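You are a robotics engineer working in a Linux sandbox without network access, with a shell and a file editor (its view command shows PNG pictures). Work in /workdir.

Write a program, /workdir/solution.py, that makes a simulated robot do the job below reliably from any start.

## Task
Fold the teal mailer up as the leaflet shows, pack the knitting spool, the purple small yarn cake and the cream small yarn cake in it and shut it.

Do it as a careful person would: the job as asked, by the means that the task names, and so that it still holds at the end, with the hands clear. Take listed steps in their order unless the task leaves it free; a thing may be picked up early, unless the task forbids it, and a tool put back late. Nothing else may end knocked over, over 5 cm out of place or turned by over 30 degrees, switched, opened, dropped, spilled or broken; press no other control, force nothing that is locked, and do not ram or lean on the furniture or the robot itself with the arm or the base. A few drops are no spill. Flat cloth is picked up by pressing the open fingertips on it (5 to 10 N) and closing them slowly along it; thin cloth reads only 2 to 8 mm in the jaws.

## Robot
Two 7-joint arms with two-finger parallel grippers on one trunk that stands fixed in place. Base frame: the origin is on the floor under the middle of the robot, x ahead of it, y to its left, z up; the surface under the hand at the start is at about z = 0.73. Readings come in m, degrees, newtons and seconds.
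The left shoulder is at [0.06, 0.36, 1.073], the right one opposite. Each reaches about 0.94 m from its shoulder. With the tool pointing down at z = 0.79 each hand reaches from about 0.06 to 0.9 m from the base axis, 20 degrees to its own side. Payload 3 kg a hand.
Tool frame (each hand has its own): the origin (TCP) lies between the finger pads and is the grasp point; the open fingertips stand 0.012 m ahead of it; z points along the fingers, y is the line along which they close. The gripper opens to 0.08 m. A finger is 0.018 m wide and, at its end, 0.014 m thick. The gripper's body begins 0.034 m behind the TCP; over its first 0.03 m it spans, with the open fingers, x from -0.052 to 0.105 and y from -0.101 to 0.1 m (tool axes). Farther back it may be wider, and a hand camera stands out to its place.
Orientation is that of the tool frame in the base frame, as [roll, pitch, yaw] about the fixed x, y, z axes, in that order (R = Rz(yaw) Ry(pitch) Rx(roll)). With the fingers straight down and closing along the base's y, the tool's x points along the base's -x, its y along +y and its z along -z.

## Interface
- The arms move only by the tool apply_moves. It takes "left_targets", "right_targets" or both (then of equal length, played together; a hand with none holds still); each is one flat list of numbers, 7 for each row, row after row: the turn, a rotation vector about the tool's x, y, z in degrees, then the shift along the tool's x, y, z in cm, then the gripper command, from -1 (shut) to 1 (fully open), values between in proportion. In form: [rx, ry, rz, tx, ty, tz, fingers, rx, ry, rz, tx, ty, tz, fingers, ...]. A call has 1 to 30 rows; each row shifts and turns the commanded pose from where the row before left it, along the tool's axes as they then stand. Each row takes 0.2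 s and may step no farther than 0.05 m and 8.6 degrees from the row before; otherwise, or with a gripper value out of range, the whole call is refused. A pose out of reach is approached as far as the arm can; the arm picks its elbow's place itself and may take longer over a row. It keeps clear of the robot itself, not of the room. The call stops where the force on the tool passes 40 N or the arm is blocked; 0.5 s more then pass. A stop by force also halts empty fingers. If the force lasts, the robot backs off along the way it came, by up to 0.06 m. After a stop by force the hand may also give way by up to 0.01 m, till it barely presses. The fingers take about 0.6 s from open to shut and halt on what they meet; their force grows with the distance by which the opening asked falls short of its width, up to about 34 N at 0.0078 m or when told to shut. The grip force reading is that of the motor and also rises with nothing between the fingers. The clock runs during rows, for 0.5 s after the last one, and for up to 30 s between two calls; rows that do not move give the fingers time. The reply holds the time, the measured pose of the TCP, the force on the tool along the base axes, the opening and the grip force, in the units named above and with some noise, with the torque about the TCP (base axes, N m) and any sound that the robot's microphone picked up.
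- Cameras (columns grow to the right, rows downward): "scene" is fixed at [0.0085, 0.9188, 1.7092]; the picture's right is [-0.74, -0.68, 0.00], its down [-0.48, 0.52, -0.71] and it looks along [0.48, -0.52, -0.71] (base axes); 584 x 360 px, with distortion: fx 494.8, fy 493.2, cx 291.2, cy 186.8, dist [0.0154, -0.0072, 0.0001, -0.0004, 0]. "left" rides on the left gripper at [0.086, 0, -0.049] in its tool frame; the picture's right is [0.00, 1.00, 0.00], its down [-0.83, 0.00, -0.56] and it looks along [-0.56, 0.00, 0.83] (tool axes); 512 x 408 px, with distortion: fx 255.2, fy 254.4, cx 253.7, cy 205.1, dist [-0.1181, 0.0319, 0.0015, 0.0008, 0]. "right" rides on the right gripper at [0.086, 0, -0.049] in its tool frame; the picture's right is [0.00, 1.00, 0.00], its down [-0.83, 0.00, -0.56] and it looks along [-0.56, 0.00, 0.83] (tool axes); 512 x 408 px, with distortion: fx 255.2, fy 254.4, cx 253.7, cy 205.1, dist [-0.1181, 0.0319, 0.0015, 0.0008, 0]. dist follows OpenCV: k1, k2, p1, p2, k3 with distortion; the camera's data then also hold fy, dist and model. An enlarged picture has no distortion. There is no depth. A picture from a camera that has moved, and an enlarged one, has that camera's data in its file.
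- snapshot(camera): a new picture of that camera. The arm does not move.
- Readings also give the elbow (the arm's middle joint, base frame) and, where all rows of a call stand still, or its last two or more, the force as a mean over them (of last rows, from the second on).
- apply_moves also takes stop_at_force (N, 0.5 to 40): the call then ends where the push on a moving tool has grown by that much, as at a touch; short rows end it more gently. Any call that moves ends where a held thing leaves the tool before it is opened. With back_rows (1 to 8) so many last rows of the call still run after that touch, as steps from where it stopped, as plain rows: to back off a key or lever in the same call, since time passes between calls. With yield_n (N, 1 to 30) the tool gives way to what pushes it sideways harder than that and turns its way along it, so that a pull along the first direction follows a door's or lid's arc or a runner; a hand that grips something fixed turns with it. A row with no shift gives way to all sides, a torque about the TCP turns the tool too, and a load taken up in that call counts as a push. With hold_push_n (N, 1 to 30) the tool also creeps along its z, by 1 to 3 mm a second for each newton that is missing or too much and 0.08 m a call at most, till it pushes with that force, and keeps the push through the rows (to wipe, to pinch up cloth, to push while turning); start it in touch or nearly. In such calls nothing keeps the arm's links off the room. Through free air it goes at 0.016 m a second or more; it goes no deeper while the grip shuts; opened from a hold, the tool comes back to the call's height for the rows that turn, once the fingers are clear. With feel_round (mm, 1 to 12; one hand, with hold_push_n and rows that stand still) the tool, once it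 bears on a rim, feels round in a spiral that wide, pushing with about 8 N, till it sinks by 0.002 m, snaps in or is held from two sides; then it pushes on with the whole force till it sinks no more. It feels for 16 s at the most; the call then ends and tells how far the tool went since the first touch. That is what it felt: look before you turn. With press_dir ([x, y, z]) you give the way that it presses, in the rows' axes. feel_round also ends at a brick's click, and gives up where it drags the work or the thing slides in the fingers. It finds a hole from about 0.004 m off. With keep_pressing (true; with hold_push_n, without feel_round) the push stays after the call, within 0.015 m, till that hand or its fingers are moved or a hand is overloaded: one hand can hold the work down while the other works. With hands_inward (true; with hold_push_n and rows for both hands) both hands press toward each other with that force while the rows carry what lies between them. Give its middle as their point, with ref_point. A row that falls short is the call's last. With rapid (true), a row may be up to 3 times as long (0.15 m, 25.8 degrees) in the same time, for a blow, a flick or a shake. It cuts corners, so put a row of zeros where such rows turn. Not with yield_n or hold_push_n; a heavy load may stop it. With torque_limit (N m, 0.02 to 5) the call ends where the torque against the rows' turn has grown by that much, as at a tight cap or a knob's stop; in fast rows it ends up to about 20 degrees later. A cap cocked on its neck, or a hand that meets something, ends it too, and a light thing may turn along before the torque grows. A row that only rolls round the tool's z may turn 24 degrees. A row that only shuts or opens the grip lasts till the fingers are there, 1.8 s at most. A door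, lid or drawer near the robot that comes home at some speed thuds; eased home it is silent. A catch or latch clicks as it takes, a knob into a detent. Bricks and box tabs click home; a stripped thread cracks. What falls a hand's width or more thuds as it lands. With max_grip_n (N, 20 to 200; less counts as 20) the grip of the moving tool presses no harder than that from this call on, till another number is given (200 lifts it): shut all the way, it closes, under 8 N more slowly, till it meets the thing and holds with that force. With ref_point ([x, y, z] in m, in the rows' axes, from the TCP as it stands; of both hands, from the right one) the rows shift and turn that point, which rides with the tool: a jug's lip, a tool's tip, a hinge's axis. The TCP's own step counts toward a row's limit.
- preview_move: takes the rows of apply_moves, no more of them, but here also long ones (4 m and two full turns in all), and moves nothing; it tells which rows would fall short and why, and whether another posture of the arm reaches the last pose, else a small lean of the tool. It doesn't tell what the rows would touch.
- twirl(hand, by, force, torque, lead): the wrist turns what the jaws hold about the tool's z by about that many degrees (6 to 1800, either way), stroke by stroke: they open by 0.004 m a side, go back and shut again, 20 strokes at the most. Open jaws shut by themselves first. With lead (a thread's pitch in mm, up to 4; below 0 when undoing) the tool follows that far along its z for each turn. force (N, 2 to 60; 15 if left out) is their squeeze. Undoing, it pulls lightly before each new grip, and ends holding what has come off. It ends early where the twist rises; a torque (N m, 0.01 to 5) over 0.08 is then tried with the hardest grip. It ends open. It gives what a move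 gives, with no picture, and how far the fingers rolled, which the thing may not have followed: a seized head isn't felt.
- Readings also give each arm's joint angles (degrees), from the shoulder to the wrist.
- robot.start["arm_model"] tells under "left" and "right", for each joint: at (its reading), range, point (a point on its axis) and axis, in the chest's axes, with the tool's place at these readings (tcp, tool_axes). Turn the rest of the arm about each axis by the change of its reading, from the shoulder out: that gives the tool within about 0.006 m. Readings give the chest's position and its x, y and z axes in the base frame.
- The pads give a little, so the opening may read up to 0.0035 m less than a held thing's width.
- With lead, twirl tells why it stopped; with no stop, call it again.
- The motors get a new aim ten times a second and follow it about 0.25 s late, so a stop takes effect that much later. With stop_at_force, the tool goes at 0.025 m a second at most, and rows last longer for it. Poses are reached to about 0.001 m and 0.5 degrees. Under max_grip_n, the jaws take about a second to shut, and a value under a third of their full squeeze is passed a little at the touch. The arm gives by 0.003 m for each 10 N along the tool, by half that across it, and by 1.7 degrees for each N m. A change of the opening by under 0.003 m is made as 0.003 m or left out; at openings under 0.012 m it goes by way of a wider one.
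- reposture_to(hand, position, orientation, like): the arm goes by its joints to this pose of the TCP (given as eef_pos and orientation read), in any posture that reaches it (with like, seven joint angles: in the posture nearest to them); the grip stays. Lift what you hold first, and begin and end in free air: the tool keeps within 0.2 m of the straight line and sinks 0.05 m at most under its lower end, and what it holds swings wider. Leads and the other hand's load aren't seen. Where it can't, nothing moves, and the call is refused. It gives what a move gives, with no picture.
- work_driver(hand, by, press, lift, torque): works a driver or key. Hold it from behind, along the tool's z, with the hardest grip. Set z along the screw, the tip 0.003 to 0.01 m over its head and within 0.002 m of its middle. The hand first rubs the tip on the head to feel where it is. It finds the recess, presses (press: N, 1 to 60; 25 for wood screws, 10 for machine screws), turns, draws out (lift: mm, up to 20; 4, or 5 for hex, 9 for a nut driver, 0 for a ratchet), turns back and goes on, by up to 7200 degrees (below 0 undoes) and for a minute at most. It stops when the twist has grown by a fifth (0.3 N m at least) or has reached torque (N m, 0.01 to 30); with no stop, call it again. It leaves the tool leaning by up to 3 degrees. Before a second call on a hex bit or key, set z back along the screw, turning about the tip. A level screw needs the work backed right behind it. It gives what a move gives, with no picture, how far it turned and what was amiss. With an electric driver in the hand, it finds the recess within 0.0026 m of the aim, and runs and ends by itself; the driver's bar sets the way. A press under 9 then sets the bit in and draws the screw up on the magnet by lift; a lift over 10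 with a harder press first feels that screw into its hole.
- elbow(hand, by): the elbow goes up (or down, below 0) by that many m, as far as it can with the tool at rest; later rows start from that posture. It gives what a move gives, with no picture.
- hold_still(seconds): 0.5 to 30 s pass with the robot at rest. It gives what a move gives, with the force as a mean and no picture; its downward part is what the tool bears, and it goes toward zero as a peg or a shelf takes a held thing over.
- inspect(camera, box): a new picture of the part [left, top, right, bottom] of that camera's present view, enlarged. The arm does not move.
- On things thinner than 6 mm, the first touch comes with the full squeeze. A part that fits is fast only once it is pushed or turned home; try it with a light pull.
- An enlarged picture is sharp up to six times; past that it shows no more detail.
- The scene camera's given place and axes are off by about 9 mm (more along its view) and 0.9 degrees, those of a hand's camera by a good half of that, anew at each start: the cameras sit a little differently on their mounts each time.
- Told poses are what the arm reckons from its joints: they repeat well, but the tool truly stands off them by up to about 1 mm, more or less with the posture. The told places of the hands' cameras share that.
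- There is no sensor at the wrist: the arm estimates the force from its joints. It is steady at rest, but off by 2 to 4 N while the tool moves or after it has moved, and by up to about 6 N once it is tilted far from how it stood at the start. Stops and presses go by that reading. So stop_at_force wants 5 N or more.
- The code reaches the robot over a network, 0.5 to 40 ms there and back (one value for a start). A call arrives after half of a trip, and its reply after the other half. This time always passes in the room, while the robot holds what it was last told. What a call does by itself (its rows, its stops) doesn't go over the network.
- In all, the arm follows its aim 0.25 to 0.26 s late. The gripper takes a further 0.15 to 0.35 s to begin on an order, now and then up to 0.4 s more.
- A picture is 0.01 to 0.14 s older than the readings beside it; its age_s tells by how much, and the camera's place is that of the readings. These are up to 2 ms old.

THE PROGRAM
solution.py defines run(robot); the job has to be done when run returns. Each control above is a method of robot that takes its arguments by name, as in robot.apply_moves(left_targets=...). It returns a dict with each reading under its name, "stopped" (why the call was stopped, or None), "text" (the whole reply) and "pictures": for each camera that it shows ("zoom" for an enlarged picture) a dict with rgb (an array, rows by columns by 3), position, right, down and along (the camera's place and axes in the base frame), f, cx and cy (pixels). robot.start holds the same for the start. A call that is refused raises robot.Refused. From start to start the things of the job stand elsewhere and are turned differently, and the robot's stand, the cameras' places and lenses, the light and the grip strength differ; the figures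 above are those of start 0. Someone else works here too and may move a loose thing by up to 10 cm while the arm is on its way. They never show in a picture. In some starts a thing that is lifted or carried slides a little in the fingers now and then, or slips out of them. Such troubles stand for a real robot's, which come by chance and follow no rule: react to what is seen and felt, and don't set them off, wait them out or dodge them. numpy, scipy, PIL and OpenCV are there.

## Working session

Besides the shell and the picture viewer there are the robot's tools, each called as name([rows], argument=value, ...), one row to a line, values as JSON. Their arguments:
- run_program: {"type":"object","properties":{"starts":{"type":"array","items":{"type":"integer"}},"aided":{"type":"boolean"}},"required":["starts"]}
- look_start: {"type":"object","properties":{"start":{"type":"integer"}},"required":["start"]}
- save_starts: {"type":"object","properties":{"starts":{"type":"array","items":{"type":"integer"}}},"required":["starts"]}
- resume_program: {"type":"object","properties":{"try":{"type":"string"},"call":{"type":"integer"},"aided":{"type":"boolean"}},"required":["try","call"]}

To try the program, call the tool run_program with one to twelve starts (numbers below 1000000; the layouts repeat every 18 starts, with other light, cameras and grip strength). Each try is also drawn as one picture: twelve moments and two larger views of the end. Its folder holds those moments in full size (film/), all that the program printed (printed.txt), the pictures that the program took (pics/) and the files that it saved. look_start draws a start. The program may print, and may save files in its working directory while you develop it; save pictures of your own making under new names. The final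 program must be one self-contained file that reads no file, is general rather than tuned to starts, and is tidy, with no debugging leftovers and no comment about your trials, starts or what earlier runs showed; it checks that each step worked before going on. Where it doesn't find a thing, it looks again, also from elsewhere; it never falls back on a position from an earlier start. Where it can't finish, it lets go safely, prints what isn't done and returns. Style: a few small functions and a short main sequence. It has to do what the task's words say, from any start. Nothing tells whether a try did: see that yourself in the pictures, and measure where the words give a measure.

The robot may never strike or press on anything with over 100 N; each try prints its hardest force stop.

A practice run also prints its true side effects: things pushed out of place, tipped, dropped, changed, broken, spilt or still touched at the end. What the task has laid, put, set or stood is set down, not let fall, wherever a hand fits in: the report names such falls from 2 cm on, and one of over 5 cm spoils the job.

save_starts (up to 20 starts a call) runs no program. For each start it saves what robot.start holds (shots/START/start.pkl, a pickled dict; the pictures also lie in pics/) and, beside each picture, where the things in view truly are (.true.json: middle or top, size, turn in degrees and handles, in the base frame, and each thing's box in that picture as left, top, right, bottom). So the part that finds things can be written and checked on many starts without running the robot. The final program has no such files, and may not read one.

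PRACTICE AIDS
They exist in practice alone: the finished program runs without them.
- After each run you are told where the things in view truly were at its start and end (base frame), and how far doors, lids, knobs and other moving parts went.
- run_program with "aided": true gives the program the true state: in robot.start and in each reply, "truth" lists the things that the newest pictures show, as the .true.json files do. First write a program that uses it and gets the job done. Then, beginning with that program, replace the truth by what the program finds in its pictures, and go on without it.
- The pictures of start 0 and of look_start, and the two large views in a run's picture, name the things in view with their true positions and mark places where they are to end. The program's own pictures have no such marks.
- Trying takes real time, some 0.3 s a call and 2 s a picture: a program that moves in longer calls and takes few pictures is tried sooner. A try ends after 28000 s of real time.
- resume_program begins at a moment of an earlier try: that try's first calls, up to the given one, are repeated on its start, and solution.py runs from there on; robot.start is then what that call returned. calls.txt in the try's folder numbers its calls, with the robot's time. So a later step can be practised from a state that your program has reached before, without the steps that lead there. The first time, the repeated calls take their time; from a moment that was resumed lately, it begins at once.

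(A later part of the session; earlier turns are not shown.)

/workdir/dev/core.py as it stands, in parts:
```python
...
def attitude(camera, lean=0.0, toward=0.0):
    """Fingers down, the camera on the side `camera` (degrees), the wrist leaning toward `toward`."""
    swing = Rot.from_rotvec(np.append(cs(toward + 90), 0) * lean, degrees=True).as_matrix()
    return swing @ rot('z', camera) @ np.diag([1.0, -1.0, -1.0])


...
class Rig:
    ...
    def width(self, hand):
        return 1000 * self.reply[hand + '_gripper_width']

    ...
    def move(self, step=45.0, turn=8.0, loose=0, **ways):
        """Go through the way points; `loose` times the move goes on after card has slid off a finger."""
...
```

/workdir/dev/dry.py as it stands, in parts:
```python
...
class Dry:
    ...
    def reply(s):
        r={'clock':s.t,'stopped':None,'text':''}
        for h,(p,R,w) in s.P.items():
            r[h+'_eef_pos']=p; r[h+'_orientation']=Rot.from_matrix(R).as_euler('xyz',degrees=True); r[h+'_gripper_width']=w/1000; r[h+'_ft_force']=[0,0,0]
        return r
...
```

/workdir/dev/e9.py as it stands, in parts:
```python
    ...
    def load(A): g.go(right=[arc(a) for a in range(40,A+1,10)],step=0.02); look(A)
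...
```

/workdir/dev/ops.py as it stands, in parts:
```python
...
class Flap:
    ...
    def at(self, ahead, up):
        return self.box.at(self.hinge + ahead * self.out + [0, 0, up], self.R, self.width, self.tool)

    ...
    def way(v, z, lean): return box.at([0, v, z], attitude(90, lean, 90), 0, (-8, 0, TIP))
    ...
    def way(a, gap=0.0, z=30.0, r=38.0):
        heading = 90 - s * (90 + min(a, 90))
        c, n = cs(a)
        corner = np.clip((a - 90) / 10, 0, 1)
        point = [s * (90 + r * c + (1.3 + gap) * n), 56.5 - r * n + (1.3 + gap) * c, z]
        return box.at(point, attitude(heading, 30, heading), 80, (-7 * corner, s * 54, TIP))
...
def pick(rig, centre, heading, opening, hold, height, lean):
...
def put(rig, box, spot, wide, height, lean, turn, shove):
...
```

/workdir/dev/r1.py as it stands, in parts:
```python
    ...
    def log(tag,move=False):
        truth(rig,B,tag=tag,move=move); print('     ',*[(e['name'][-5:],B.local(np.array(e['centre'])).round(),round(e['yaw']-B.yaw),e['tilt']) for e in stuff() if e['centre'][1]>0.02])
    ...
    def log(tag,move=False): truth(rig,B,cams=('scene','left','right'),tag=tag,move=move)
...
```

```bash
cd /workdir && cat dev/ops.py && cat dev/r1.py && cat dev/mk.sh
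```

```text
def drag(rig, box, centre, yaw):
    R, spot = attitude(180), (-120, 0)
    hold_down(rig, box, 'left', spot, R, newtons=10)
    z = box.local(rig.aim['left'][0])[2] - TIP
    start, goal = np.append(box.centre[:2], box.yaw), np.append(centre, yaw)
    way = []
    for x, y, turn in np.linspace(start, goal, int(abs(goal - start)[2] / 4) + 2):
        box.centre[:2], box.yaw = (x, y), turn
        way.append(box.at([*spot, z], R, 80))
    rig.move(left=way, step=12)
    let_go(rig, 'left')


def hold_down(rig, box, hand, spot, R, tool=(0, 0, TIP), newtons=20.0):
    rig.move(**{hand: [box.at([*spot, 110], R, 80, tool), box.at([*spot, 16], R, 80, tool)]})
    rig.move(step=4, **{hand: box.at([*spot, 8], R, 80, tool)})
    free = rig.force(hand)[2]
    rig.move(step=3, **{hand: box.at([*spot, -1], R, 80, tool)})
    rig.press(hand, newtons, free)


def let_go(rig, hand, height=130):
    rig.move(step=4, **{hand: rig.shifted(hand, (0, 0, 14))})
    rig.move(**{hand: rig.shifted(hand, (0, 0, height))})


class Flap:
    """A panel that lies flat and turns up about a crease, worked by the outer face of one finger."""

    def __init__(self, box, hand, hinge, out, length, camera, width):
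        self.box, self.hand, self.length, self.width = box, hand, length, width
        self.hinge, self.out, self.R = np.array([*hinge, 1.3]), np.append(cs(out), 0), attitude(camera)
        self.tool = (0, -np.sign(self.R[:, 1] @ self.out) * (width / 2 + 14), TIP)

    def at(self, ahead, up):
        return self.box.at(self.hinge + ahead * self.out + [0, 0, up], self.R, self.width, self.tool)

    def arc(self, angle, squeeze=0.0, below=0.0):
        c, s = cs(angle)
        if angle > 90:
            return self.at((self.length - below) * c + 1.3 * s - squeeze, (self.length - below) * s - 1.3 * c)
        return self.at((self.length - squeeze) * c + 1.3 * s, (self.length - squeeze) * s - 1.3 * c - below)


def prise(rig, flap, angle, squeeze, curl=0.0):
    """Lift a flat panel by the friction of a finger on its edge."""
    hand, length = flap.hand, flap.length
    rig.move(**{hand: flap.at(length + 8, 110)})
    rig.move(**{hand: flap.at(length + 8, 6)})
    rig.move(step=3, **{hand: [flap.at(length + 4, -2.3), flap.at(length - squeeze, -2.3)]})
    steps = np.linspace(0, angle, int(np.radians(angle) * length / 5) + 2)[1:]
    rig.move(step=8, **{hand: [flap.arc(a, squeeze + curl * a / angle) for a in steps]})
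    log('prised')
    rig.move(step=8, **{hand: [flap.arc(angle - 8, -2), flap.arc(angle - 15, -10), flap.arc(angle / 3, -20)]})
    log('released')


def fold_over(rig, flap, start, angle, seconds):
    hand = flap.hand
    rig.move(**{hand: flap.arc(start, -14, 9)})
    steps = np.linspace(start, angle, int((angle - start) / 7) + 2)
    rig.move(step=40, **{hand: [flap.arc(a, 1.5, 9) for a in steps]})
    if seconds:
        rig.wait(seconds)
    log('over')
    rig.move(step=40, **{hand: [flap.arc(a, -3, 9) for a in np.arange(angle - 8, 0.4 * angle, -10)]})
    log('released')


def front_wall(rig, box):
    hold_down(rig, box, 'left', (-30, 35), attitude(-90, 40, 90), (-8, 0, TIP))
    log('held', True)
    flap = Flap(box, 'right', (38, -56.5), -90, 54.5, 0, 80)
    prise(rig, flap, 70, 6.5)
    fold_over(rig, flap, 28, 150, 6)
    rig.move(right=[flap.at(45, 45), flap.at(80, 150)])
    let_go(rig, 'left')


def raise_lid(rig, box):
    rig.move(left=box.at([25, 278, 150], attitude(180), 0))
    hold_down(rig, box, 'right', (180, 0), attitude(0, 15, 0), (3, 0, TIP))
    log('held', True)
    flap = Flap(box, 'left', (25, 111.5), 90, 158.5, 180, 0)
    rig.move(left=flap.at(166.5, 6))
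    rig.move(step=3, left=[flap.at(162.5, -2.3), flap.at(153.5, -2.3)])
    rig.move(step=8, left=[flap.arc(a, 5) for a in np.linspace(0, 30, 17)[1:]])
    log('prised')
    rig.move(step=15, left=[flap.arc(22, 0), flap.arc(14, -6), flap.at(168, 8)])
    log('released')
    flap = Flap(box, 'left', (25, 56.5), 90, 213.5, 180, 0)
    rig.move(step=3, left=[flap.at(216, 6), flap.at(209, 6)])
    rig.move(step=25, left=[flap.arc(a, np.interp(a, [0, 40], [4, 5]), 12) for a in np.arange(7, 113, 5)])
    log('up')
    rig.move(step=40, left=[flap.arc(a, -3, 12) for a in range(104, 43, -8)] + [flap.arc(42, -45)])


def back_wall(rig, box, angle=143):
    def way(v, z, lean): return box.at([0, v, z], attitude(90, lean, 90), 0, (-8, 0, TIP))
    rig.move(left=[way(265, 140, -5), way(240, 70, 8), way(190, 50, 22), way(140, 44, 30)])
    arc = [way(56.5 + 46 * c + 1.3 * s - 1.5, 1.3 + 46 * s - 1.3 * c, 30) for a in np.linspace(80, angle, 11) for c, s in [cs(a)]]
    rig.move(left=arc, step=12)
    log('over')
    let_go(rig, 'right', 80)

    def under(a, r=128): c, s = cs(a); return box.at([20, 13 + r * c, 35 + r * s], attitude(-90, 40, -90), 0, (-7, 0, TIP))
    rig.move(right=[box.at([170, -130, 110], attitude(-45, 10, -90), 0), under(168, 200), under(172)])
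    rig.move(right=[under(a) for a in range(164, 99, -8)], step=25)
    rig.wait(2)
    log('lid over', True)
    rig.move(left=arc[::-1] + [way(100, 48, 30), way(190, 60, 20)], step=12)
    rig.move(right=box.at([150, -150, 180], attitude(-90), 80), left=way(230, 230, -5))
    log('end', True)


def side_hand(s):
    return 'right' if s > 0 else 'left'


def grip(rig, hand, way, press=4.0):
    """Shut on a standing wall and press it onto the table."""
    p, R, _ = way
    rig.move(**{hand: way})
    rig.move(**{hand: [(p, R, 0)] * 4})
    rig.move(step=2, **{hand: rig.shifted(hand, (0, 0, -press))})


def ungrip(rig, hand, press=4.0, width=40, height=60):
    rig.move(step=2, **{hand: rig.shifted(hand, (0, 0, press - 0.5))})
    rig.move(**{hand: [rig.shifted(hand, width=width)] * 4})
    rig.move(**{hand: rig.shifted(hand, (0, 0, height))})


def hold_front(rig, box, s):
    hand, out = side_hand(s), 90 - 90 * s
    R = attitude(out, 30, out)
    rig.move(**{hand: [box.at([s * 66, -90, 130], R, 50), box.at([s * 56, -60, 75], R, 50)]})
    grip(rig, hand, box.at([s * 56, -56.5, 35], R, 50))


def carry(rig, box, s, centre, yaw):
    """Slide the mailer by the front wall, which the hand on side s holds."""
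    hand = side_hand(s)
    rig.move(step=2, **{hand: rig.shifted(hand, (0, 0, 4))})
    p, R, w = rig.aim[hand]
    spot, R = box.local(p), rot('z', -box.yaw) @ R
    start, goal, way = np.append(box.centre[:2], box.yaw), np.append(centre, yaw), []
    for x, y, turn in np.linspace(start, goal, int(abs(goal - start)[2] / 6) + 2):
        box.centre[:2], box.yaw = (x, y), turn
        way.append(box.at(spot, R, w, (0, 0, 0)))
    rig.move(step=20, **{hand: way})
    rig.move(step=2, **{hand: rig.shifted(hand, (0, 0, -4))})


def back_ear(rig, box, s, angle=140):
    hand = side_hand(s)

    def way(a, gap=0.0, z=30.0, r=38.0):
        heading = 90 - s * (90 + min(a, 90))
        c, n = cs(a)
        corner = np.clip((a - 90) / 10, 0, 1)
        point = [s * (90 + r * c + (1.3 + gap) * n), 56.5 - r * n + (1.3 + gap) * c, z]
        return box.at(point, attitude(heading, 30, heading), 80, (-7 * corner, s * 54, TIP))
    rig.move(**{hand: [way(0, 15, 150, 90), way(0, 15, 32, 70), way(0, 15)]})
    rig.move(step=15, **{hand: [way(a) for a in np.linspace(0, angle, 15)]})
    rig.wait(2)
    log('ear over')
    rig.move(step=15, **{hand: [way(a) for a in np.arange(angle - 10, 89, -10)] + [way(90, 25), way(90, 25, 75)]})
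    log('ear released')


def front_ear(rig, box, s, angle=140):
    hand = side_hand(s)

    def way(a, gap=0.0, z=28.0, r=38.0):
        c, n = cs(a)
        off = 1.3 + gap + 7 * abs(n) + 8.6 * abs(c)
        point = [s * (90 + r * c + off * n), -56.5 + r * n - off * c, z]
        return box.at(point, attitude(-90), 80, (0, s * 47, TIP))
    rig.move(**{hand: [way(0, 20, 80), way(0, 20)]})
    rig.move(step=15, **{hand: [way(a) for a in np.linspace(0, angle, 15)]})
    rig.wait(2)
    log('ear over')
    rig.move(step=15, **{hand: [way(a) for a in np.arange(angle - 10, 89, -10)] + [way(90, 25), way(90, 25, 75)]})
    log('ear released')


def rolled(box, way, s, angle, lift):
    """The holder's way point with the mailer's side s tipped up about the opposite crease."""
    p, R, w = way
    spin = rot('z', box.yaw) @ rot('y', -s * angle) @ rot('z', -box.yaw)
    pivot = box.world([-s * 93.4, 0, 0])
    return pivot + spin @ (p - pivot) + [0, 0, lift / 1000], spin @ R, w


def raise_side(rig, box, s):
    hand, holder = side_hand(s), side_hand(-s)
    flap, held = Flap(box, hand, (s * 93.4, 0), 90 - 90 * s, 114.3, -90, 40), rig.aim[holder]
    rig.move(**{hand: flap.at(130, 90), holder: rolled(box, held, s, 4, 4)})
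    rig.move(**{hand: flap.at(124, 5)})
    log('tipped')
    rig.move(step=3, **{hand: [flap.at(118, 3), flap.at(110, 3)]})
    log('touch')
    rig.move(step=2, turn=1, **{hand: flap.arc(10, 5, 17), holder: held})
    log('down')
    rig.move(step=15, **{hand: [flap.arc(a, np.interp(a, [10, 60], [5, 8]), 15) for a in np.arange(15, 96, 5)]})
    log('up')


def rolling(box, s, bend, r, lean, backing):
    """The inboard fingertip on the inner wall, r from its crease; the other finger backs the outer wall."""
    slope = 91 + bend
    clear = 14 * max(0, cs(slope + lean)[1])
    u, z = np.array([92.4, 56.2]) + 6.7 * cs(91 + bend / 2) + r * cs(slope) + (0.3 + clear) * cs(slope - 90)
    width = 40 if bend <= 90 else (94.7 + backing - u) / cs(lean)[0]
    return box.at([s * u, 0, z], attitude(-90, lean, 90 - 90 * s), width, (0, s * width / 2, TIP))


def roll_over(rig, box, s):
    hand = side_hand(s)
    keys = np.array([(15, 38, 0, 0), (45, 34, 8, 0), (70, 28, 16, 0), (90, 24, 22, 8), (110, 24, 22, 2), (130, 28, 18, 0), (155, 34, 8, 0)])
    for k0, k1 in zip(keys, keys[1:]):
        rig.move(step=8, loose=3, **{hand: [rolling(box, s, *k) for k in np.linspace(k0, k1, 5)]})
    log('rolled')


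def latch(rig, box, s):
    """Press the ridge with the palm while the jaws squeeze and ease, till the tabs click."""
    hand, R, clicks = side_hand(s), attitude(-90), rig.clicks
    free = rig.force(hand)[2] - 6
    rig.move(step=3, turn=2, loose=3, **{hand: [box.at([s * u, 0, z], R, w) for u, z, w in ((85, 20, 20), (87.5, 17, 15), (89.5, 13, 14))]})
    log('straddled')
    rig.press(hand, 26, free)
    log('pressed')
    for _ in range(4):
        if rig.clicks >= clicks + 2:
            break
        rig.move(loose=3, **{hand: [rig.shifted(hand, width=0)] * 8})
        log('shut')
        rig.move(loose=3, **{hand: [rig.shifted(hand, width=14)] * 8})
        log('eased')
        rig.press(hand, 28, free)
    rig.move(step=4, loose=3, **{hand: [rig.shifted(hand, width=24)] * 3 + [box.at([s * 90, 0, 20], R, 24)]})
    rig.move(**{hand: box.at([s * 90, 0, 90], R, 24)})
    log('off', True)


def pick(rig, centre, heading, opening, hold, height, lean):
    R = attitude(heading, lean, heading)
    def way(z, w): return np.array([*centre, TABLE + z / 1000]) - R[:, 2] * TIP / 1000, R, w
    rig.move(right=way(height + 90, opening))
    rig.move(step=25, right=way(height, opening))
    rig.move(right=[way(height, hold)] * 6, max_grip_n=20)
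    print('grip', rig.width('right'), rig.reply['right_grasp_force'])
    rig.move(step=25, right=way(height + 110, hold))


def put(rig, box, spot, wide, height, lean, turn, shove):
    R, hold = attitude(turn - 90, lean, turn - 90), rig.aim['right'][2]
    def way(du, z, w): return box.at([spot[0] + du, spot[1], z], R, w)
    rig.move(right=[box.at([u, -25, 135], R, hold) for u in (270, spot[0])] + [way(0, 90, hold)])
    rig.move(step=10, right=way(0, height, hold))
    log('down')
    rig.move(right=[way(0, height, wide + 6)] * 4)
    rig.move(step=20, right=way(0, 62, wide + 6))
    if shove:
        back = -np.sign(shove) * (wide / 2 + 14)
        rig.move(step=15, right=[way(back - np.sign(shove) * 8, 62, 0)] * 3 + [way(back - np.sign(shove) * 8, height, 0)])
        rig.move(step=5, right=[way(back + shove, height, 0), way(back + shove * 0.7, height, 0)])
        rig.move(right=way(back + shove * 0.7, 70, 0))
    rig.move(right=[box.at([u, -25, 135], R, 60) for u in (spot[0], 270)])


class LidFlap:
    """A wing (s = 1 right, -1 left) or the tuck (s = 0) of the standing lid, and the hand that folds it."""

    def __init__(self, box, s, slope):
        c, n = cs(slope)
        along, self.normal, self.box = np.array([0, c, n]), np.array([0, -n, c]), box
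        self.hand = side_hand(s)
        if s:
            self.out, self.length, self.lead = np.array([s, 0, 0]), 45.0, -6
            self.crease = np.array([s * 81.9, 57, 56.3]) + 72 * along
            x, z = np.array([[0.208, -0.978], [-0.978, -0.208]]) @ [self.out, along]
        else:
            self.out, self.length, self.lead = along, 48.8, 0
            self.crease = np.array([0, 57, 56.3]) + 109.7 * along
            x, z = np.array([-1, 0, 0]), -along
        x, z = x / np.linalg.norm(x), z / np.linalg.norm(z)
        self.R = np.column_stack([x, np.cross(z, x), z])
        self.front = np.sign(self.R[:, 1] @ self.normal)

    def point(self, out, ahead):
        return self.crease + out * self.out + ahead * self.normal

    def pinch(self, angle, reach, width, push=0.0):
        spin = Rot.from_rotvec(np.cross(self.out, self.normal) * angle, degrees=True).as_matrix()
        return self.box.at(self.point(*(reach * cs(angle) - [push, 0])), spin @ self.R, width)

    def edge(self, angle, push):
        """The end of the front finger on the flap's edge, and past a right angle its corner on the flap."""
        width, (c, s) = self.length - 4, cs(angle)
        spot = (self.length * c, self.length * s - 9) if angle < 90 else (self.length - 9) * cs(angle)
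        return self.box.at(self.point(spot[0] + 1.3 * s - push, spot[1]), self.R, width, (self.lead, self.front * width / 2, TIP))

    def squeeze(self, depth, width):
        return self.box.at(self.point(-depth, width / 2 - 1.3), self.R, width, (self.lead, 0, TIP))


def crease(rig, flaps, push, depth, width, seconds):
    def go(way, **options): rig.move(loose=4, **{f.hand: way(f) for f in flaps}, **options)
    go(lambda f: f.pinch(0, 110, 40))
    go(lambda f: f.pinch(0, 20, 40), step=20)
    log('around')
    go(lambda f: [f.pinch(0, 20, 0)] * 5)
    go(lambda f: [f.pinch(a, 20, 0, push) for a in range(0, 57, 7)])
    log('bent')
    go(lambda f: [f.pinch(a, 20, 0) for a in (48, 41, 34, 28)] + [f.pinch(28, 20, 40)] * 4 + [f.pinch(26, 65, 40)])
    log('let go')
    go(lambda f: f.edge(27, -12))
    go(lambda f: [f.edge(27, 0)] + [f.edge(a, 1 + push) for a in range(27, 118, 6)], step=6)
    log('pushed')
    go(lambda f: [f.squeeze(d, w) for d, w in np.linspace((20, f.length - 7), (depth, width), 6)] + [f.squeeze(depth, width)] * 3)
    rig.wait(seconds)
    log('squeezed')
    go(lambda f: [f.squeeze(depth, f.length)] * 3 + [f.squeeze(15, f.length + 10), f.squeeze(-15, f.length + 10), f.squeeze(-70, f.length + 10)], step=15)
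    log('done', True)
def run(robot):
    global log
    rig=Rig(robot); listen(rig); B=box=truth(rig,tag='start')
    def stuff(cams=('scene','right')):
        out=[]
        for c in cams:
            t=robot.snapshot(camera=c)['truth']; t=t['things'] if isinstance(t,dict) else t
            out+=[e for e in t if ('cake' in e['name'] or 'spool' in e['name']) and e['centre'] not in [o['centre'] for o in out]]
        return out
    def log(tag,move=False):
        truth(rig,B,tag=tag,move=move); print('     ',*[(e['name'][-5:],B.local(np.array(e['centre'])).round(),round(e['yaw']-B.yaw),e['tilt']) for e in stuff() if e['centre'][1]>0.02])
    pick(rig,(0.736,-0.217),124,50,0,16,0); put(rig,B,(38,0),34,15,0,0,20.5); log('spool',True)
    pick(rig,(0.661,-0.253),124,70,42,26,20); put(rig,B,(-29,26),54,25,20,0,-19); log('purple',True)
    pick(rig,(0.604,-0.321),180,70,42,26,20); put(rig,B,(-5.5,-16),54,25,20,12,0); log('cream',True)
    def log(tag,move=False): truth(rig,B,cams=('scene','left','right'),tag=tag,move=move)
    A=B.angles['back wall']+B.angles['lid']
    crease(rig,[LidFlap(B,1,A),LidFlap(B,-1,A)],0,33,20,3)
    rig.move(right=B.at([270,-25,180],attitude(-90),80),left=B.at([-200,60,300],attitude(180),80))
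    A=B.angles['back wall']+B.angles['lid']
    crease(rig,[LidFlap(B,0,A)],2.5,38,0,5)
#!/bin/sh
cd /workdir; cat dev/core.py dev/aid.py dev/ops.py "$1" > solution.py; python -m py_compile solution.py
```

resume_program(try="runs/036_start0", call=280, aided=true)

```text
start 0: the program crashed; ended at 380 s after 22 calls; force stops 0; side effects: kit yarn is still touched; picture: runs/037_start0/film.png
truly, at the start (base frame, m): teal mailer middle [0.548, 0.198, 0.731], turned -66.0 degrees; knitting spool middle [0.736, -0.217, 0.751], turned 124.0 degrees; teal mailer inside top [0.552, 0.2, 0.733], turned -66.0 degrees; small yarn cake middle [0.661, -0.253, 0.753], turned -56.0 degrees; small yarn cake middle [0.604, -0.321, 0.753], turned -16.0 degrees; wooden tray middle [0.668, -0.263, 0.737], turned 124.0 degrees; teal mailer back wall middle [0.625, 0.233, 0.731], turned to -0.0 degrees (shut 90.0, open 0.0); teal mailer lid middle [0.7, 0.266, 0.731], turned to -0.0 degrees (shut 90.0, open 0.0); teal mailer left back ear middle [0.577, 0.337, 0.731], turned to 0.0 degrees (shut 90.0, open 0.0); teal mailer left lid wing middle [0.66, 0.36, 0.731], turned to 0.0 degrees (shut 90.0, open 0.0); teal mailer left outer wall middle [0.499, 0.309, 0.731], turned to -0.0 degrees (shut 90.0, open 0.0); teal mailer right back ear middle [0.67, 0.127, 0.731], turned to 0.0 degrees (shut 90.0, open 0.0); teal mailer right lid wing middle [0.743, 0.173, 0.731], turned to 0.0 degrees (shut 90.0, open 0.0); teal mailer left wall top middle [0.486, 0.337, 0.731], turned to 0.0 degrees (shut 90.0, open 0.0); teal mailer tuck flap middle [0.772, 0.298, 0.731], turned to -0.0 degrees (shut 90.0, open 0.0); teal mailer right outer wall middle [0.597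, 0.088, 0.731], turned to -0.0 degrees (shut 90.0, open 0.0)
truly, at the end (base frame, m): teal mailer middle [0.465, 0.138, 0.731], turned -90.0 degrees; knitting spool middle [0.463, 0.082, 0.75], turned -180.0 degrees; teal mailer inside top [0.469, 0.138, 0.733], turned -90.0 degrees; small yarn cake middle [0.66, -0.254, 0.753], turned -57.0 degrees; small yarn cake middle [0.604, -0.321, 0.753], turned -16.0 degrees; wooden tray middle [0.668, -0.263, 0.737], turned 124.0 degrees; teal mailer left wall top middle [0.464, 0.228, 0.787], turned to 89.5 degrees (shut 90.0, open 0.0); teal mailer left outer wall middle [0.464, 0.232, 0.759], turned to 89.5 degrees (shut 90.0, open 0.0); teal mailer lid middle [0.538, 0.139, 0.839], turned to -16.4 degrees (shut 90.0, open 0.0); teal mailer right lid wing middle [0.539, 0.037, 0.84], turned to 1.1 degrees (shut 90.0, open 0.0); teal mailer front wall middle [0.408, 0.138, 0.759], turned to 90.0 degrees (shut 90.0, open 0.0); teal mailer back wall middle [0.521, 0.139, 0.759], turned to 89.3 degrees (shut 90.0, open 0.0); red jumper middle [0.916, -0.007, 0.754], its own corners (two of the hem, then the upper outer ends) [[0.929, 0.09, 0.735], [1.004, -0.093, 0.733], [0.941, -0.049, 0.738], [0.861, -0.012, 0.733]], the middle of its top edge [0.982, 0.017, 0.731], 20% lying open; teal mailer right wall top middle [0.465, 0.048, 0.787], turned to 89.7 degrees (shut 90.0, open 0.0); teal mailer right inner wall middle [0.465, 0.052, 0.76], turned to 89.6 degrees (shut 90.0, open 0.0)
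truly, parts that move: teal mailer back wall turns from 90 (shut) to 0 (open) degrees: -0 at the start, -0 to 89.3 on the way, 89.3 at the end; teal mailer lid turns from 90 (shut) to 0 (open) degrees: -0 at the start, -16.4 to -0 on the way, -16.4 at the end; teal mailer left back ear turns from 90 (shut) to 0 (open) degrees: 0 at the start, 0 to 0 on the way, 0 at the end; teal mailer left lid wing turns from 90 (shut) to 0 (open) degrees: 0 at the start, 0 to 0.8 on the way, 0.8 at the end; teal mailer left outer wall turns from 90 (shut) to 0 (open) degrees: -0 at the start, -0 to 89.5 on the way, 89.5 at the end; teal mailer right back ear turns from 90 (shut) to 0 (open) degrees: 0 at the start, 0 to 0 on the way, 0 at the end; teal mailer right lid wing turns from 90 (shut) to 0 (open) degrees: 0 at the start, 0 to 1.1 on the way, 1.1 at the end; teal mailer left wall top turns from 90 (shut) to 0 (open) degrees: 0 at the start, 0 to 89.5 on the way, 89.5 at the end
>> start t 349.0 ([0.465, 0.14, 0.731], -90.0, 0) bw=89.3 fw=90.0 low=89.5 lwt=89.5 lid=-16.4 rfe=89.5 riw=89.6 rlw=1.1 row=89.5 rwt=89.7 F [-1.1 -1.3  0.4] [ 0.4  1.2 -1. ] w 79.9 79.9
grip 33.5 20.2
>> down t 363.2 ([0.465, 0.14, 0.731], -90.0, 0)  F [-1.8  1.   0.6] [-0.6  1.1  0. ] w 79.9 33.5
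      ('spool', array([39., -1., 21.]), 270, 0)
>> spool t 373.5 ([0.465, 0.138, 0.731], -89.4, 0) liw=89.7 F [-1.2 -1.8 -0.1] [-2.2  1.  -0.3] w 79.9 60.3
      ('spool', array([56., -3., 20.]), -91, 0)
Traceback (most recent call last):
  File "solution.py", line 522, in run
    pick(rig,(0.661,-0.253),124,70,42,26,20); put(rig,B,(-29,26),54,25,20,0,-19); log('purple',True)
    ~~~~^^^^^^^^^^^^^^^^^^^^^^^^^^^^^^^^^^^^
  File "solution.py", line 435, in pick
    rig.move(right=[way(height, hold)] * 6, max_grip_n=20)
    ~~~~~~~~^^^^^^^^^^^^^^^^^^^^^^^^^^^^^^^^^^^^^^^^^^^^^^
  File "solution.py", line 102, in move
    raise Trouble(why)
<run_path>.Trouble: stopped in row 6 (right hand): the held thing left the tool; the commanded pose is now the measured one
```

```bash
cd /workdir && tail -8 runs/037_start0/calls.txt | cut -c1-400; ls runs/037_start0 runs/037_start0/film runs/037_start0/pics | head -60
```

```text
295 371.3 s apply_moves
296 373.5 s apply_moves
297 373.5 s snapshot
298 373.5 s snapshot
299 373.6 s snapshot
300 376.2 s apply_moves
301 377.5 s apply_moves
302 379.7 s apply_moves
runs/037_start0:
calls.txt
film
film.png
pics
printed.txt
solution.py

runs/037_start0/film:
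00_335s.png
01_349s.png
02_349s.png
03_363s.png
04_363s.png
05_363s.png
06_363s.png
07_373s.png
08_373s.png
09_374s.png
10_374s.png
11_380s.png

runs/037_start0/pics:
327_scene.json
327_scene.png
334_scene.json
334_scene.png
335_scene.json
335_scene.png
336_right.json
336_right.png
343_scene.json
343_scene.png
344_scene.json
344_scene.png
345_right.json
345_right.png
```

View /workdir/runs/037_start0/film.png

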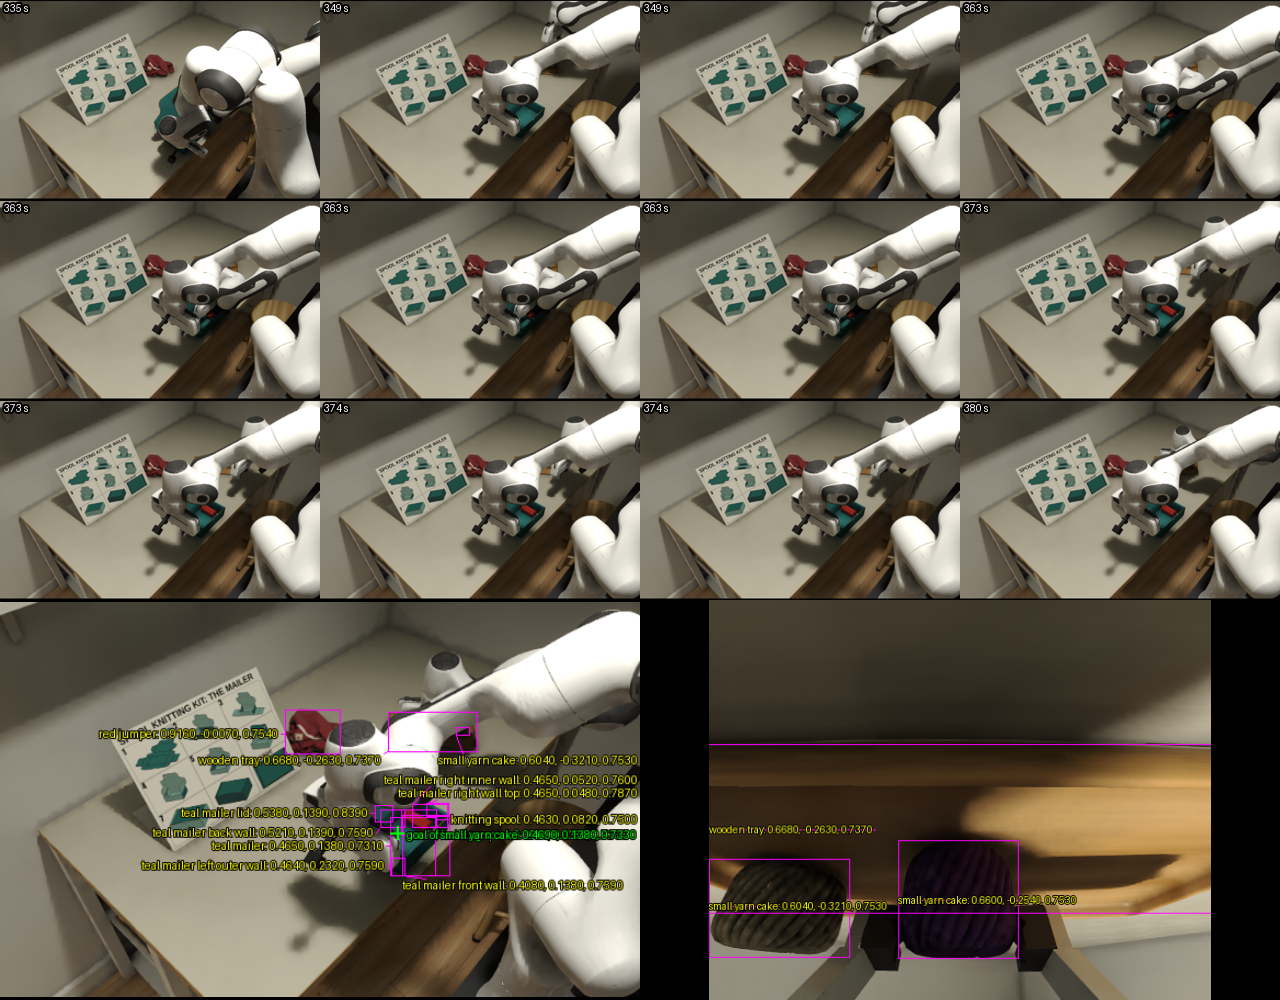

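```bash
cd /workdir && python - <<'E'
import re
s=open('dev/ops.py').read()
s=s.replace("rig.move(right=[way(height, hold)] * 6, max_grip_n=20)","rig.move(right=[way(height, hold)] * 6, loose=2)")
s=s.replace("rig.move(step=25, right=way(height + 110, hold))","rig.move(step=25, loose=2, right=way(height + 110, hold))\n    print('lifted', rig.width('right'), rig.reply['right_grasp_force'])")
open('dev/ops.py','w').write(s)
s=open('dev/r1.py').read()
s=s.replace("    pick(rig,(0.736,-0.217),124,50,0,16,0); put(rig,B,(38,0),34,15,0,0,20.5); log('spool',True)\n","    rig.move(left=B.at([-230,20,250],attitude(180),80))\n")
open('dev/r1.py','w').write(s)
E
dev/mk.sh dev/r1.py; cat runs/037_start0/calls.txt | sed -n 280,303p
```

```text
280 349.0 s apply_moves
281 349.0 s snapshot
282 351.8 s apply_moves
283 353.1 s apply_moves
284 356.1 s apply_moves
285 357.6 s apply_moves
286 361.1 s apply_moves
287 363.2 s apply_moves
288 363.2 s snapshot
289 363.3 s snapshot
290 363.3 s snapshot
291 364.9 s apply_moves
292 366.0 s apply_moves
293 368.3 s apply_moves
294 370.4 s apply_moves
295 371.3 s apply_moves
296 373.5 s apply_moves
297 373.5 s snapshot
298 373.5 s snapshot
299 373.6 s snapshot
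300 376.2 s apply_moves
301 377.5 s apply_moves
302 379.7 s apply_moves
```

resume_program(try="runs/037_start0", call=296, aided=true)

```text
start 0: the program crashed; ended at 431 s after 44 calls; force stops 0; side effects: kit box right dust is still touched; kit box left dust is still touched; picture: runs/038_start0/film.png
truly, at the start (base frame, m): teal mailer middle [0.548, 0.198, 0.731], turned -66.0 degrees; knitting spool middle [0.736, -0.217, 0.751], turned 124.0 degrees; teal mailer inside top [0.552, 0.2, 0.733], turned -66.0 degrees; small yarn cake middle [0.661, -0.253, 0.753], turned -56.0 degrees; small yarn cake middle [0.604, -0.321, 0.753], turned -16.0 degrees; wooden tray middle [0.668, -0.263, 0.737], turned 124.0 degrees; teal mailer back wall middle [0.625, 0.233, 0.731], turned to -0.0 degrees (shut 90.0, open 0.0); teal mailer lid middle [0.7, 0.266, 0.731], turned to -0.0 degrees (shut 90.0, open 0.0); teal mailer left back ear middle [0.577, 0.337, 0.731], turned to 0.0 degrees (shut 90.0, open 0.0); teal mailer left lid wing middle [0.66, 0.36, 0.731], turned to 0.0 degrees (shut 90.0, open 0.0); teal mailer left outer wall middle [0.499, 0.309, 0.731], turned to -0.0 degrees (shut 90.0, open 0.0); teal mailer right back ear middle [0.67, 0.127, 0.731], turned to 0.0 degrees (shut 90.0, open 0.0); teal mailer right lid wing middle [0.743, 0.173, 0.731], turned to 0.0 degrees (shut 90.0, open 0.0); teal mailer left wall top middle [0.486, 0.337, 0.731], turned to 0.0 degrees (shut 90.0, open 0.0); teal mailer tuck flap middle [0.772, 0.298, 0.731], turned to -0.0 degrees (shut 90.0, open 0.0); teal mailer right outer wall middle [0.597, 0.088, 0.731], turned to -0.0 degrees (shut 90.0, open 0.0)
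truly, at the end (base frame, m): small yarn cake middle [0.491, 0.184, 0.753], turned 2.0 degrees; small yarn cake middle [0.448, 0.143, 0.753], turned -3.0 degrees; teal mailer right lid wing middle [0.524, 0.042, 0.846], turned to 45.1 degrees (shut 90.0, open 0.0); teal mailer left lid wing middle [0.523, 0.233, 0.845], turned to 48.2 degrees (shut 90.0, open 0.0); teal mailer right wall top middle [0.466, 0.047, 0.788], turned to 89.7 degrees (shut 90.0, open 0.0); teal mailer left wall top middle [0.465, 0.228, 0.787], turned to 89.5 degrees (shut 90.0, open 0.0); teal mailer lid middle [0.537, 0.138, 0.84], turned to -17.4 degrees (shut 90.0, open 0.0); teal mailer left back ear middle [0.496, 0.228, 0.758], turned to 89.5 degrees (shut 90.0, open 0.0); teal mailer right outer wall middle [0.466, 0.044, 0.761], turned to 89.5 degrees (shut 90.0, open 0.0); teal mailer left outer wall middle [0.465, 0.231, 0.759], turned to 89.5 degrees (shut 90.0, open 0.0); teal mailer left inner wall middle [0.465, 0.224, 0.76], turned to 89.7 degrees (shut 90.0, open 0.0); teal mailer tuck flap middle [0.56, 0.139, 0.915], turned to -1.3 degrees (shut 90.0, open 0.0); teal mailer back wall middle [0.522, 0.138, 0.76], turned to 90.4 degrees (shut 90.0, open 0.0); wooden tray middle [0.668, -0.263, 0.737], turned 124.0 degrees; red jumper middle [0.916, -0.007, 0.754], its own corners (two of the hem, then the upper outer ends) [[0.929, 0.09, 0.735], [1.004, -0.093, 0.733], [0.941, -0.049, 0.738], [0.861, -0.012, 0.733]], the middle of its top edge [0.982, 0.017, 0.731], 20% lying open; kit box leaflet middle [0.942, 0.324, 0.863], turned -92.0 degrees
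truly, parts that move: teal mailer back wall turns from 90 (shut) to 0 (open) degrees: -0 at the start, -0 to 90.4 on the way, 90.4 at the end; teal mailer lid turns from 90 (shut) to 0 (open) degrees: -0 at the start, -17.4 to -0 on the way, -17.4 at the end; teal mailer left back ear turns from 90 (shut) to 0 (open) degrees: 0 at the start, 0 to 89.5 on the way, 89.5 at the end; teal mailer left lid wing turns from 90 (shut) to 0 (open) degrees: 0 at the start, -0.1 to 48.2 on the way, 48.2 at the end; teal mailer left outer wall turns from 90 (shut) to 0 (open) degrees: -0 at the start, -0 to 89.5 on the way, 89.5 at the end; teal mailer right back ear turns from 90 (shut) to 0 (open) degrees: 0 at the start, 0 to 89.5 on the way, 89.5 at the end; teal mailer right lid wing turns from 90 (shut) to 0 (open) degrees: 0 at the start, 0 to 45.1 on the way, 45.1 at the end; teal mailer left wall top turns from 90 (shut) to 0 (open) degrees: 0 at the start, 0 to 89.5 on the way, 89.5 at the end
>> start t 373.5 ([0.465, 0.138, 0.731], -89.4, 0) fw=90.0 low=89.5 lwt=89.5 lid=-16.4 rbe=89.5 riw=89.6 rlw=1.1 row=89.5 rwt=89.7 tf=-1.3 F [-1.2 -1.8 -0.1] [-2.2  1.  -0.3] w 79.9 60.3
grip 42.1 3.1
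lifted 42.0 3.1
>> down t 389.3 ([0.465, 0.138, 0.731], -90.0, 0) bw=89.3 F [-1.2 -1.3 -0.3] [-0.1  0.5  1.4] w 79.9 42.0
      ('spool', array([56., -3., 20.]), 269, 0) (' cake', array([-30.,  26.,  22.]), 90, 0)
>> purple t 399.5 ([0.464, 0.138, 0.731], -89.4, 0)  F [-1.8  2.4 -0.4] [-1.2 -0.7 -0.4] w 79.9 60.2
      ('spool', array([61., -2., 20.]), 268, 0) (' cake', array([-47.,  26.,  22.]), 91, 0)
grip 41.9 3.9
lifted 41.9 3.3
>> down t 414.0 ([0.465, 0.138, 0.731], -89.0, 0)  F [-1.2 -0.1 -0.7] [ 0.1 -0.7  0.7] w 79.9 42.0
      ('spool', array([61., -2., 20.]), 268, 0) (' cake', array([-47.,  26.,  22.]), 91, 0) (' cake', array([ -5., -16.,  22.]), 86, 0)
>> cream t 418.9 ([0.465, 0.138, 0.731], -89.4, 0)  F [-1.1 -0.3 -1.1] [-0.5  1.7  1. ] w 79.9 59.8
      ('spool', array([61., -3., 20.]), 268, 0) (' cake', array([-47.,  25.,  22.]), 91, 0) (' cake', array([ -5., -17.,  22.]), 86, 0)
>> around t 424.0 ([0.465, 0.138, 0.731], -89.0, 0)  F [-4.8 -1.5  1.1] [ 1.8  1.9 -2.3] w 40.0 39.6
Traceback (most recent call last):
  File "solution.py", line 527, in run
    crease(rig,[LidFlap(B,1,A),LidFlap(B,-1,A)],0,33,20,3)
    ~~~~~~^^^^^^^^^^^^^^^^^^^^^^^^^^^^^^^^^^^^^^^^^^^^^^^^
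  File "solution.py", line 499, in crease
    go(lambda f: [f.pinch(a, 20, 0, push) for a in range(0, 57, 7)])
    ~~^^^^^^^^^^^^^^^^^^^^^^^^^^^^^^^^^^^^^^^^^^^^^^^^^^^^^^^^^^^^^^
  File "solution.py", line 494, in go
    def go(way, **options): rig.move(loose=4, **{f.hand: way(f) for f in flaps}, **options)
                            ~~~~~~~~^^^^^^^^^^^^^^^^^^^^^^^^^^^^^^^^^^^^^^^^^^^^^^^^^^^^^^^
  File "solution.py", line 102, in move
    raise Trouble(why)
<run_path>.Trouble: right hand out of reach, approached as far as the arm can: row 15 (row 15: joint 5 at its end (1 is at the shoulder); short by 0.002 m and 3.0 degrees)
```

View /workdir/runs/038_start0/film.png

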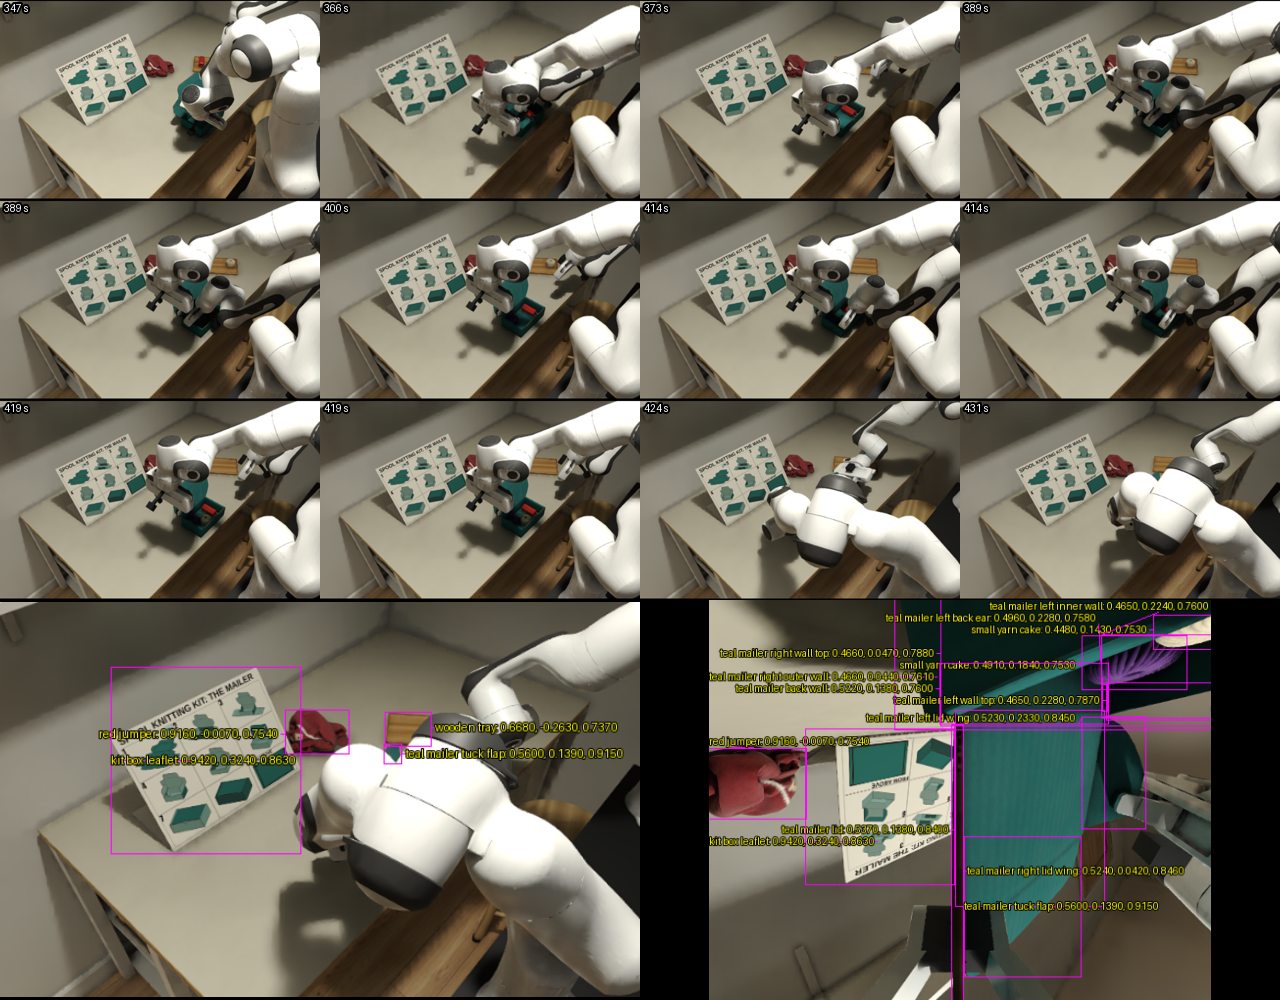

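```bash
cd /workdir && sed -n 297,345p runs/038_start0/calls.txt | tr '\n' ';'; python - <<'E'
import pickle
s=pickle.load(open('shots/0/start.pkl','rb'))
for h in ('left','right'):
    m=s['arm_model'][h]
    print(h,[ (j['range'],j['at']) for j in (m['joints'] if 'joints' in m else m)] )
E
cat dev/dry.py; cat dev/t3.py
```

```text
297 373.5 s snapshot;298 374.4 s apply_moves;299 377.0 s apply_moves;300 378.4 s apply_moves;301 380.5 s apply_moves;302 381.8 s apply_moves;303 383.3 s apply_moves;304 387.4 s apply_moves;305 389.3 s apply_moves;306 389.3 s snapshot;307 389.4 s snapshot;308 389.4 s snapshot;309 391.1 s apply_moves;310 392.1 s apply_moves;311 394.4 s apply_moves;312 396.5 s apply_moves;313 397.2 s apply_moves;314 399.5 s apply_moves;315 399.6 s snapshot;316 399.6 s snapshot;317 399.6 s snapshot;318 402.0 s apply_moves;319 403.3 s apply_moves;320 405.5 s apply_moves;321 406.9 s apply_moves;322 408.4 s apply_moves;323 412.1 s apply_moves;324 414.0 s apply_moves;325 414.0 s snapshot;326 414.0 s snapshot;327 414.1 s snapshot;328 415.6 s apply_moves;329 416.5 s apply_moves;330 418.9 s apply_moves;331 418.9 s snapshot;332 418.9 s snapshot;333 418.9 s snapshot;334 422.5 s apply_moves;335 424.0 s apply_moves;336 424.0 s snapshot;337 424.1 s snapshot;338 424.1 s snapshot;339 427.2 s apply_moves;340 430.9 s apply_moves;"""Kinematics-only stand-in: reports the wrist's reach per logged stage."""
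import numpy as np
from scipy.spatial.transform import Rotation as Rot
def reach(h,p,R):
    S=np.array([0.06,0.36 if h=='left' else -0.36,1.073]); d=p-0.2104*R[:,2]-S; z=d@R[:,2]; rho=np.linalg.norm(d-z*R[:,2])
    return np.hypot(rho-0.088,z)
class Dry:
    def __init__(s):
        s.P={'left':[np.array([0.6,0.25,1.05]),np.diag([-1.,1,-1]),80],'right':[np.array([0.5,-0.25,1.0]),np.diag([-1.,1,-1]),80]}; s.t=0; s.m={}; s.start=s.reply()
    def reply(s):
        r={'clock':s.t,'stopped':None,'text':''}
        for h,(p,R,w) in s.P.items():
            r[h+'_eef_pos']=p; r[h+'_orientation']=Rot.from_matrix(R).as_euler('xyz',degrees=True); r[h+'_gripper_width']=w/1000; r[h+'_ft_force']=[0,0,0]
        return r
    def apply_moves(s,left_targets=None,right_targets=None,**k):
        for h,t in(('left',left_targets),('right',right_targets)):
            if t is None: continue
            for w in np.reshape(t,(-1,7)):
                p,R,_=s.P[h]; s.P[h]=[p+R@w[3:6]/100,R@Rot.from_rotvec(w[:3],degrees=True).as_matrix(),40*(w[6]+1)]
                s.m[h]=max(s.m.get(h,0),reach(h,*s.P[h][:2]))
        s.t+=0.5+0.2*len(left_targets or right_targets)/7; return s.reply()
    def hold_still(s,seconds): s.t+=seconds; return s.reply()
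    def report(s,tag): print(tag,round(s.t),{h:round(float(v),3) for h,v in s.m.items()},'<<<<' if max(s.m.values(),default=0)>0.705 else ''); s.m={}
import sys; sys.path.insert(0,'dev'); from dry import Dry
for f in('core','aid','ops'): exec(open(f'dev/{f}.py').read())
s=Dry(); rig=Rig(s); log=lambda t,m=0:s.report(t)
B=Mailer((0.595,0.18),-50)
raise_lid(rig,B); back_wall(rig,B)Traceback (most recent call last):
  File "<stdin>", line 5, in <module>
TypeError: string indices must be integers, not 'str'
```

```bash
cd /workdir && ls -t v | head -70 | tr '\n' ' '; python - <<'E'
import pickle
s=pickle.load(open('shots/0/start.pkl','rb'))
m=s['arm_model']
print(type(m), m.keys() if hasattr(m,'keys') else '')
import pprint; pprint.pprint(m['right'],width=200,compact=True)
E
```

```text
a.png layouts.png grip.png blank.png s0.png scenes1.png scenes0.png <class 'dict'> dict_keys(['left', 'right'])
{'at': [7.37, -6.25, 5.44, 139.0, 0.83, 47.23, 12.23],
 'axis': [[0.0, 0.0, 1.0], [-0.1283, 0.9917, 0.0], [-0.108, -0.014, 0.9941], [-0.2212, 0.9752, -0.0103], [0.7174, 0.1555, -0.6791], [-0.2116, 0.9774, 0.0004], [0.0, 0.0004, -1.0]],
 'point': [[0.06, -0.36, 0.0], [0.06, -0.36, 0.0], [0.0259, -0.3644, 0.3141], [0.1058, -0.3462, 0.3231], [0.4358, -0.2735, 0.1228], [0.4358, -0.2735, 0.1228], [0.5218, -0.2548, 0.0158]],
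 'range': [[-164.0, 164.0], [-99.0, 99.0], [-164.0, 164.0], [6.0, 174.0], [-164.0, 164.0], [-33.0, 179.0], [-209.0, 119.0]],
 'slides': [False, False, False, False, False, False, False],
 'tcp': [0.5218, -0.2548, -0.0842],
 'tool_axes': [[-1.0, 0.0002, 0.0], [0.0002, 1.0, 0.0003], [0.0, 0.0004, -1.0]]}
```

```bash
cd /workdir && ls pics | head -20; ls -d runs/* | head -5; ls runs/002_start0/pics | head -30; grep -l inspect runs/*/calls.txt | head
```

```text
runs/002_start0
runs/003_start0
runs/004_start0
runs/005_start0
runs/006_start0
000_left.json
000_left.png
000_right.json
000_right.png
000_scene.json
000_scene.png
001_zoom.json
001_zoom.png
002_zoom.json
002_zoom.png
003_zoom.json
003_zoom.png
004_zoom.json
004_zoom.png
005_zoom.json
005_zoom.png
runs/002_start0/calls.txt
runs/003_start0/calls.txt
```

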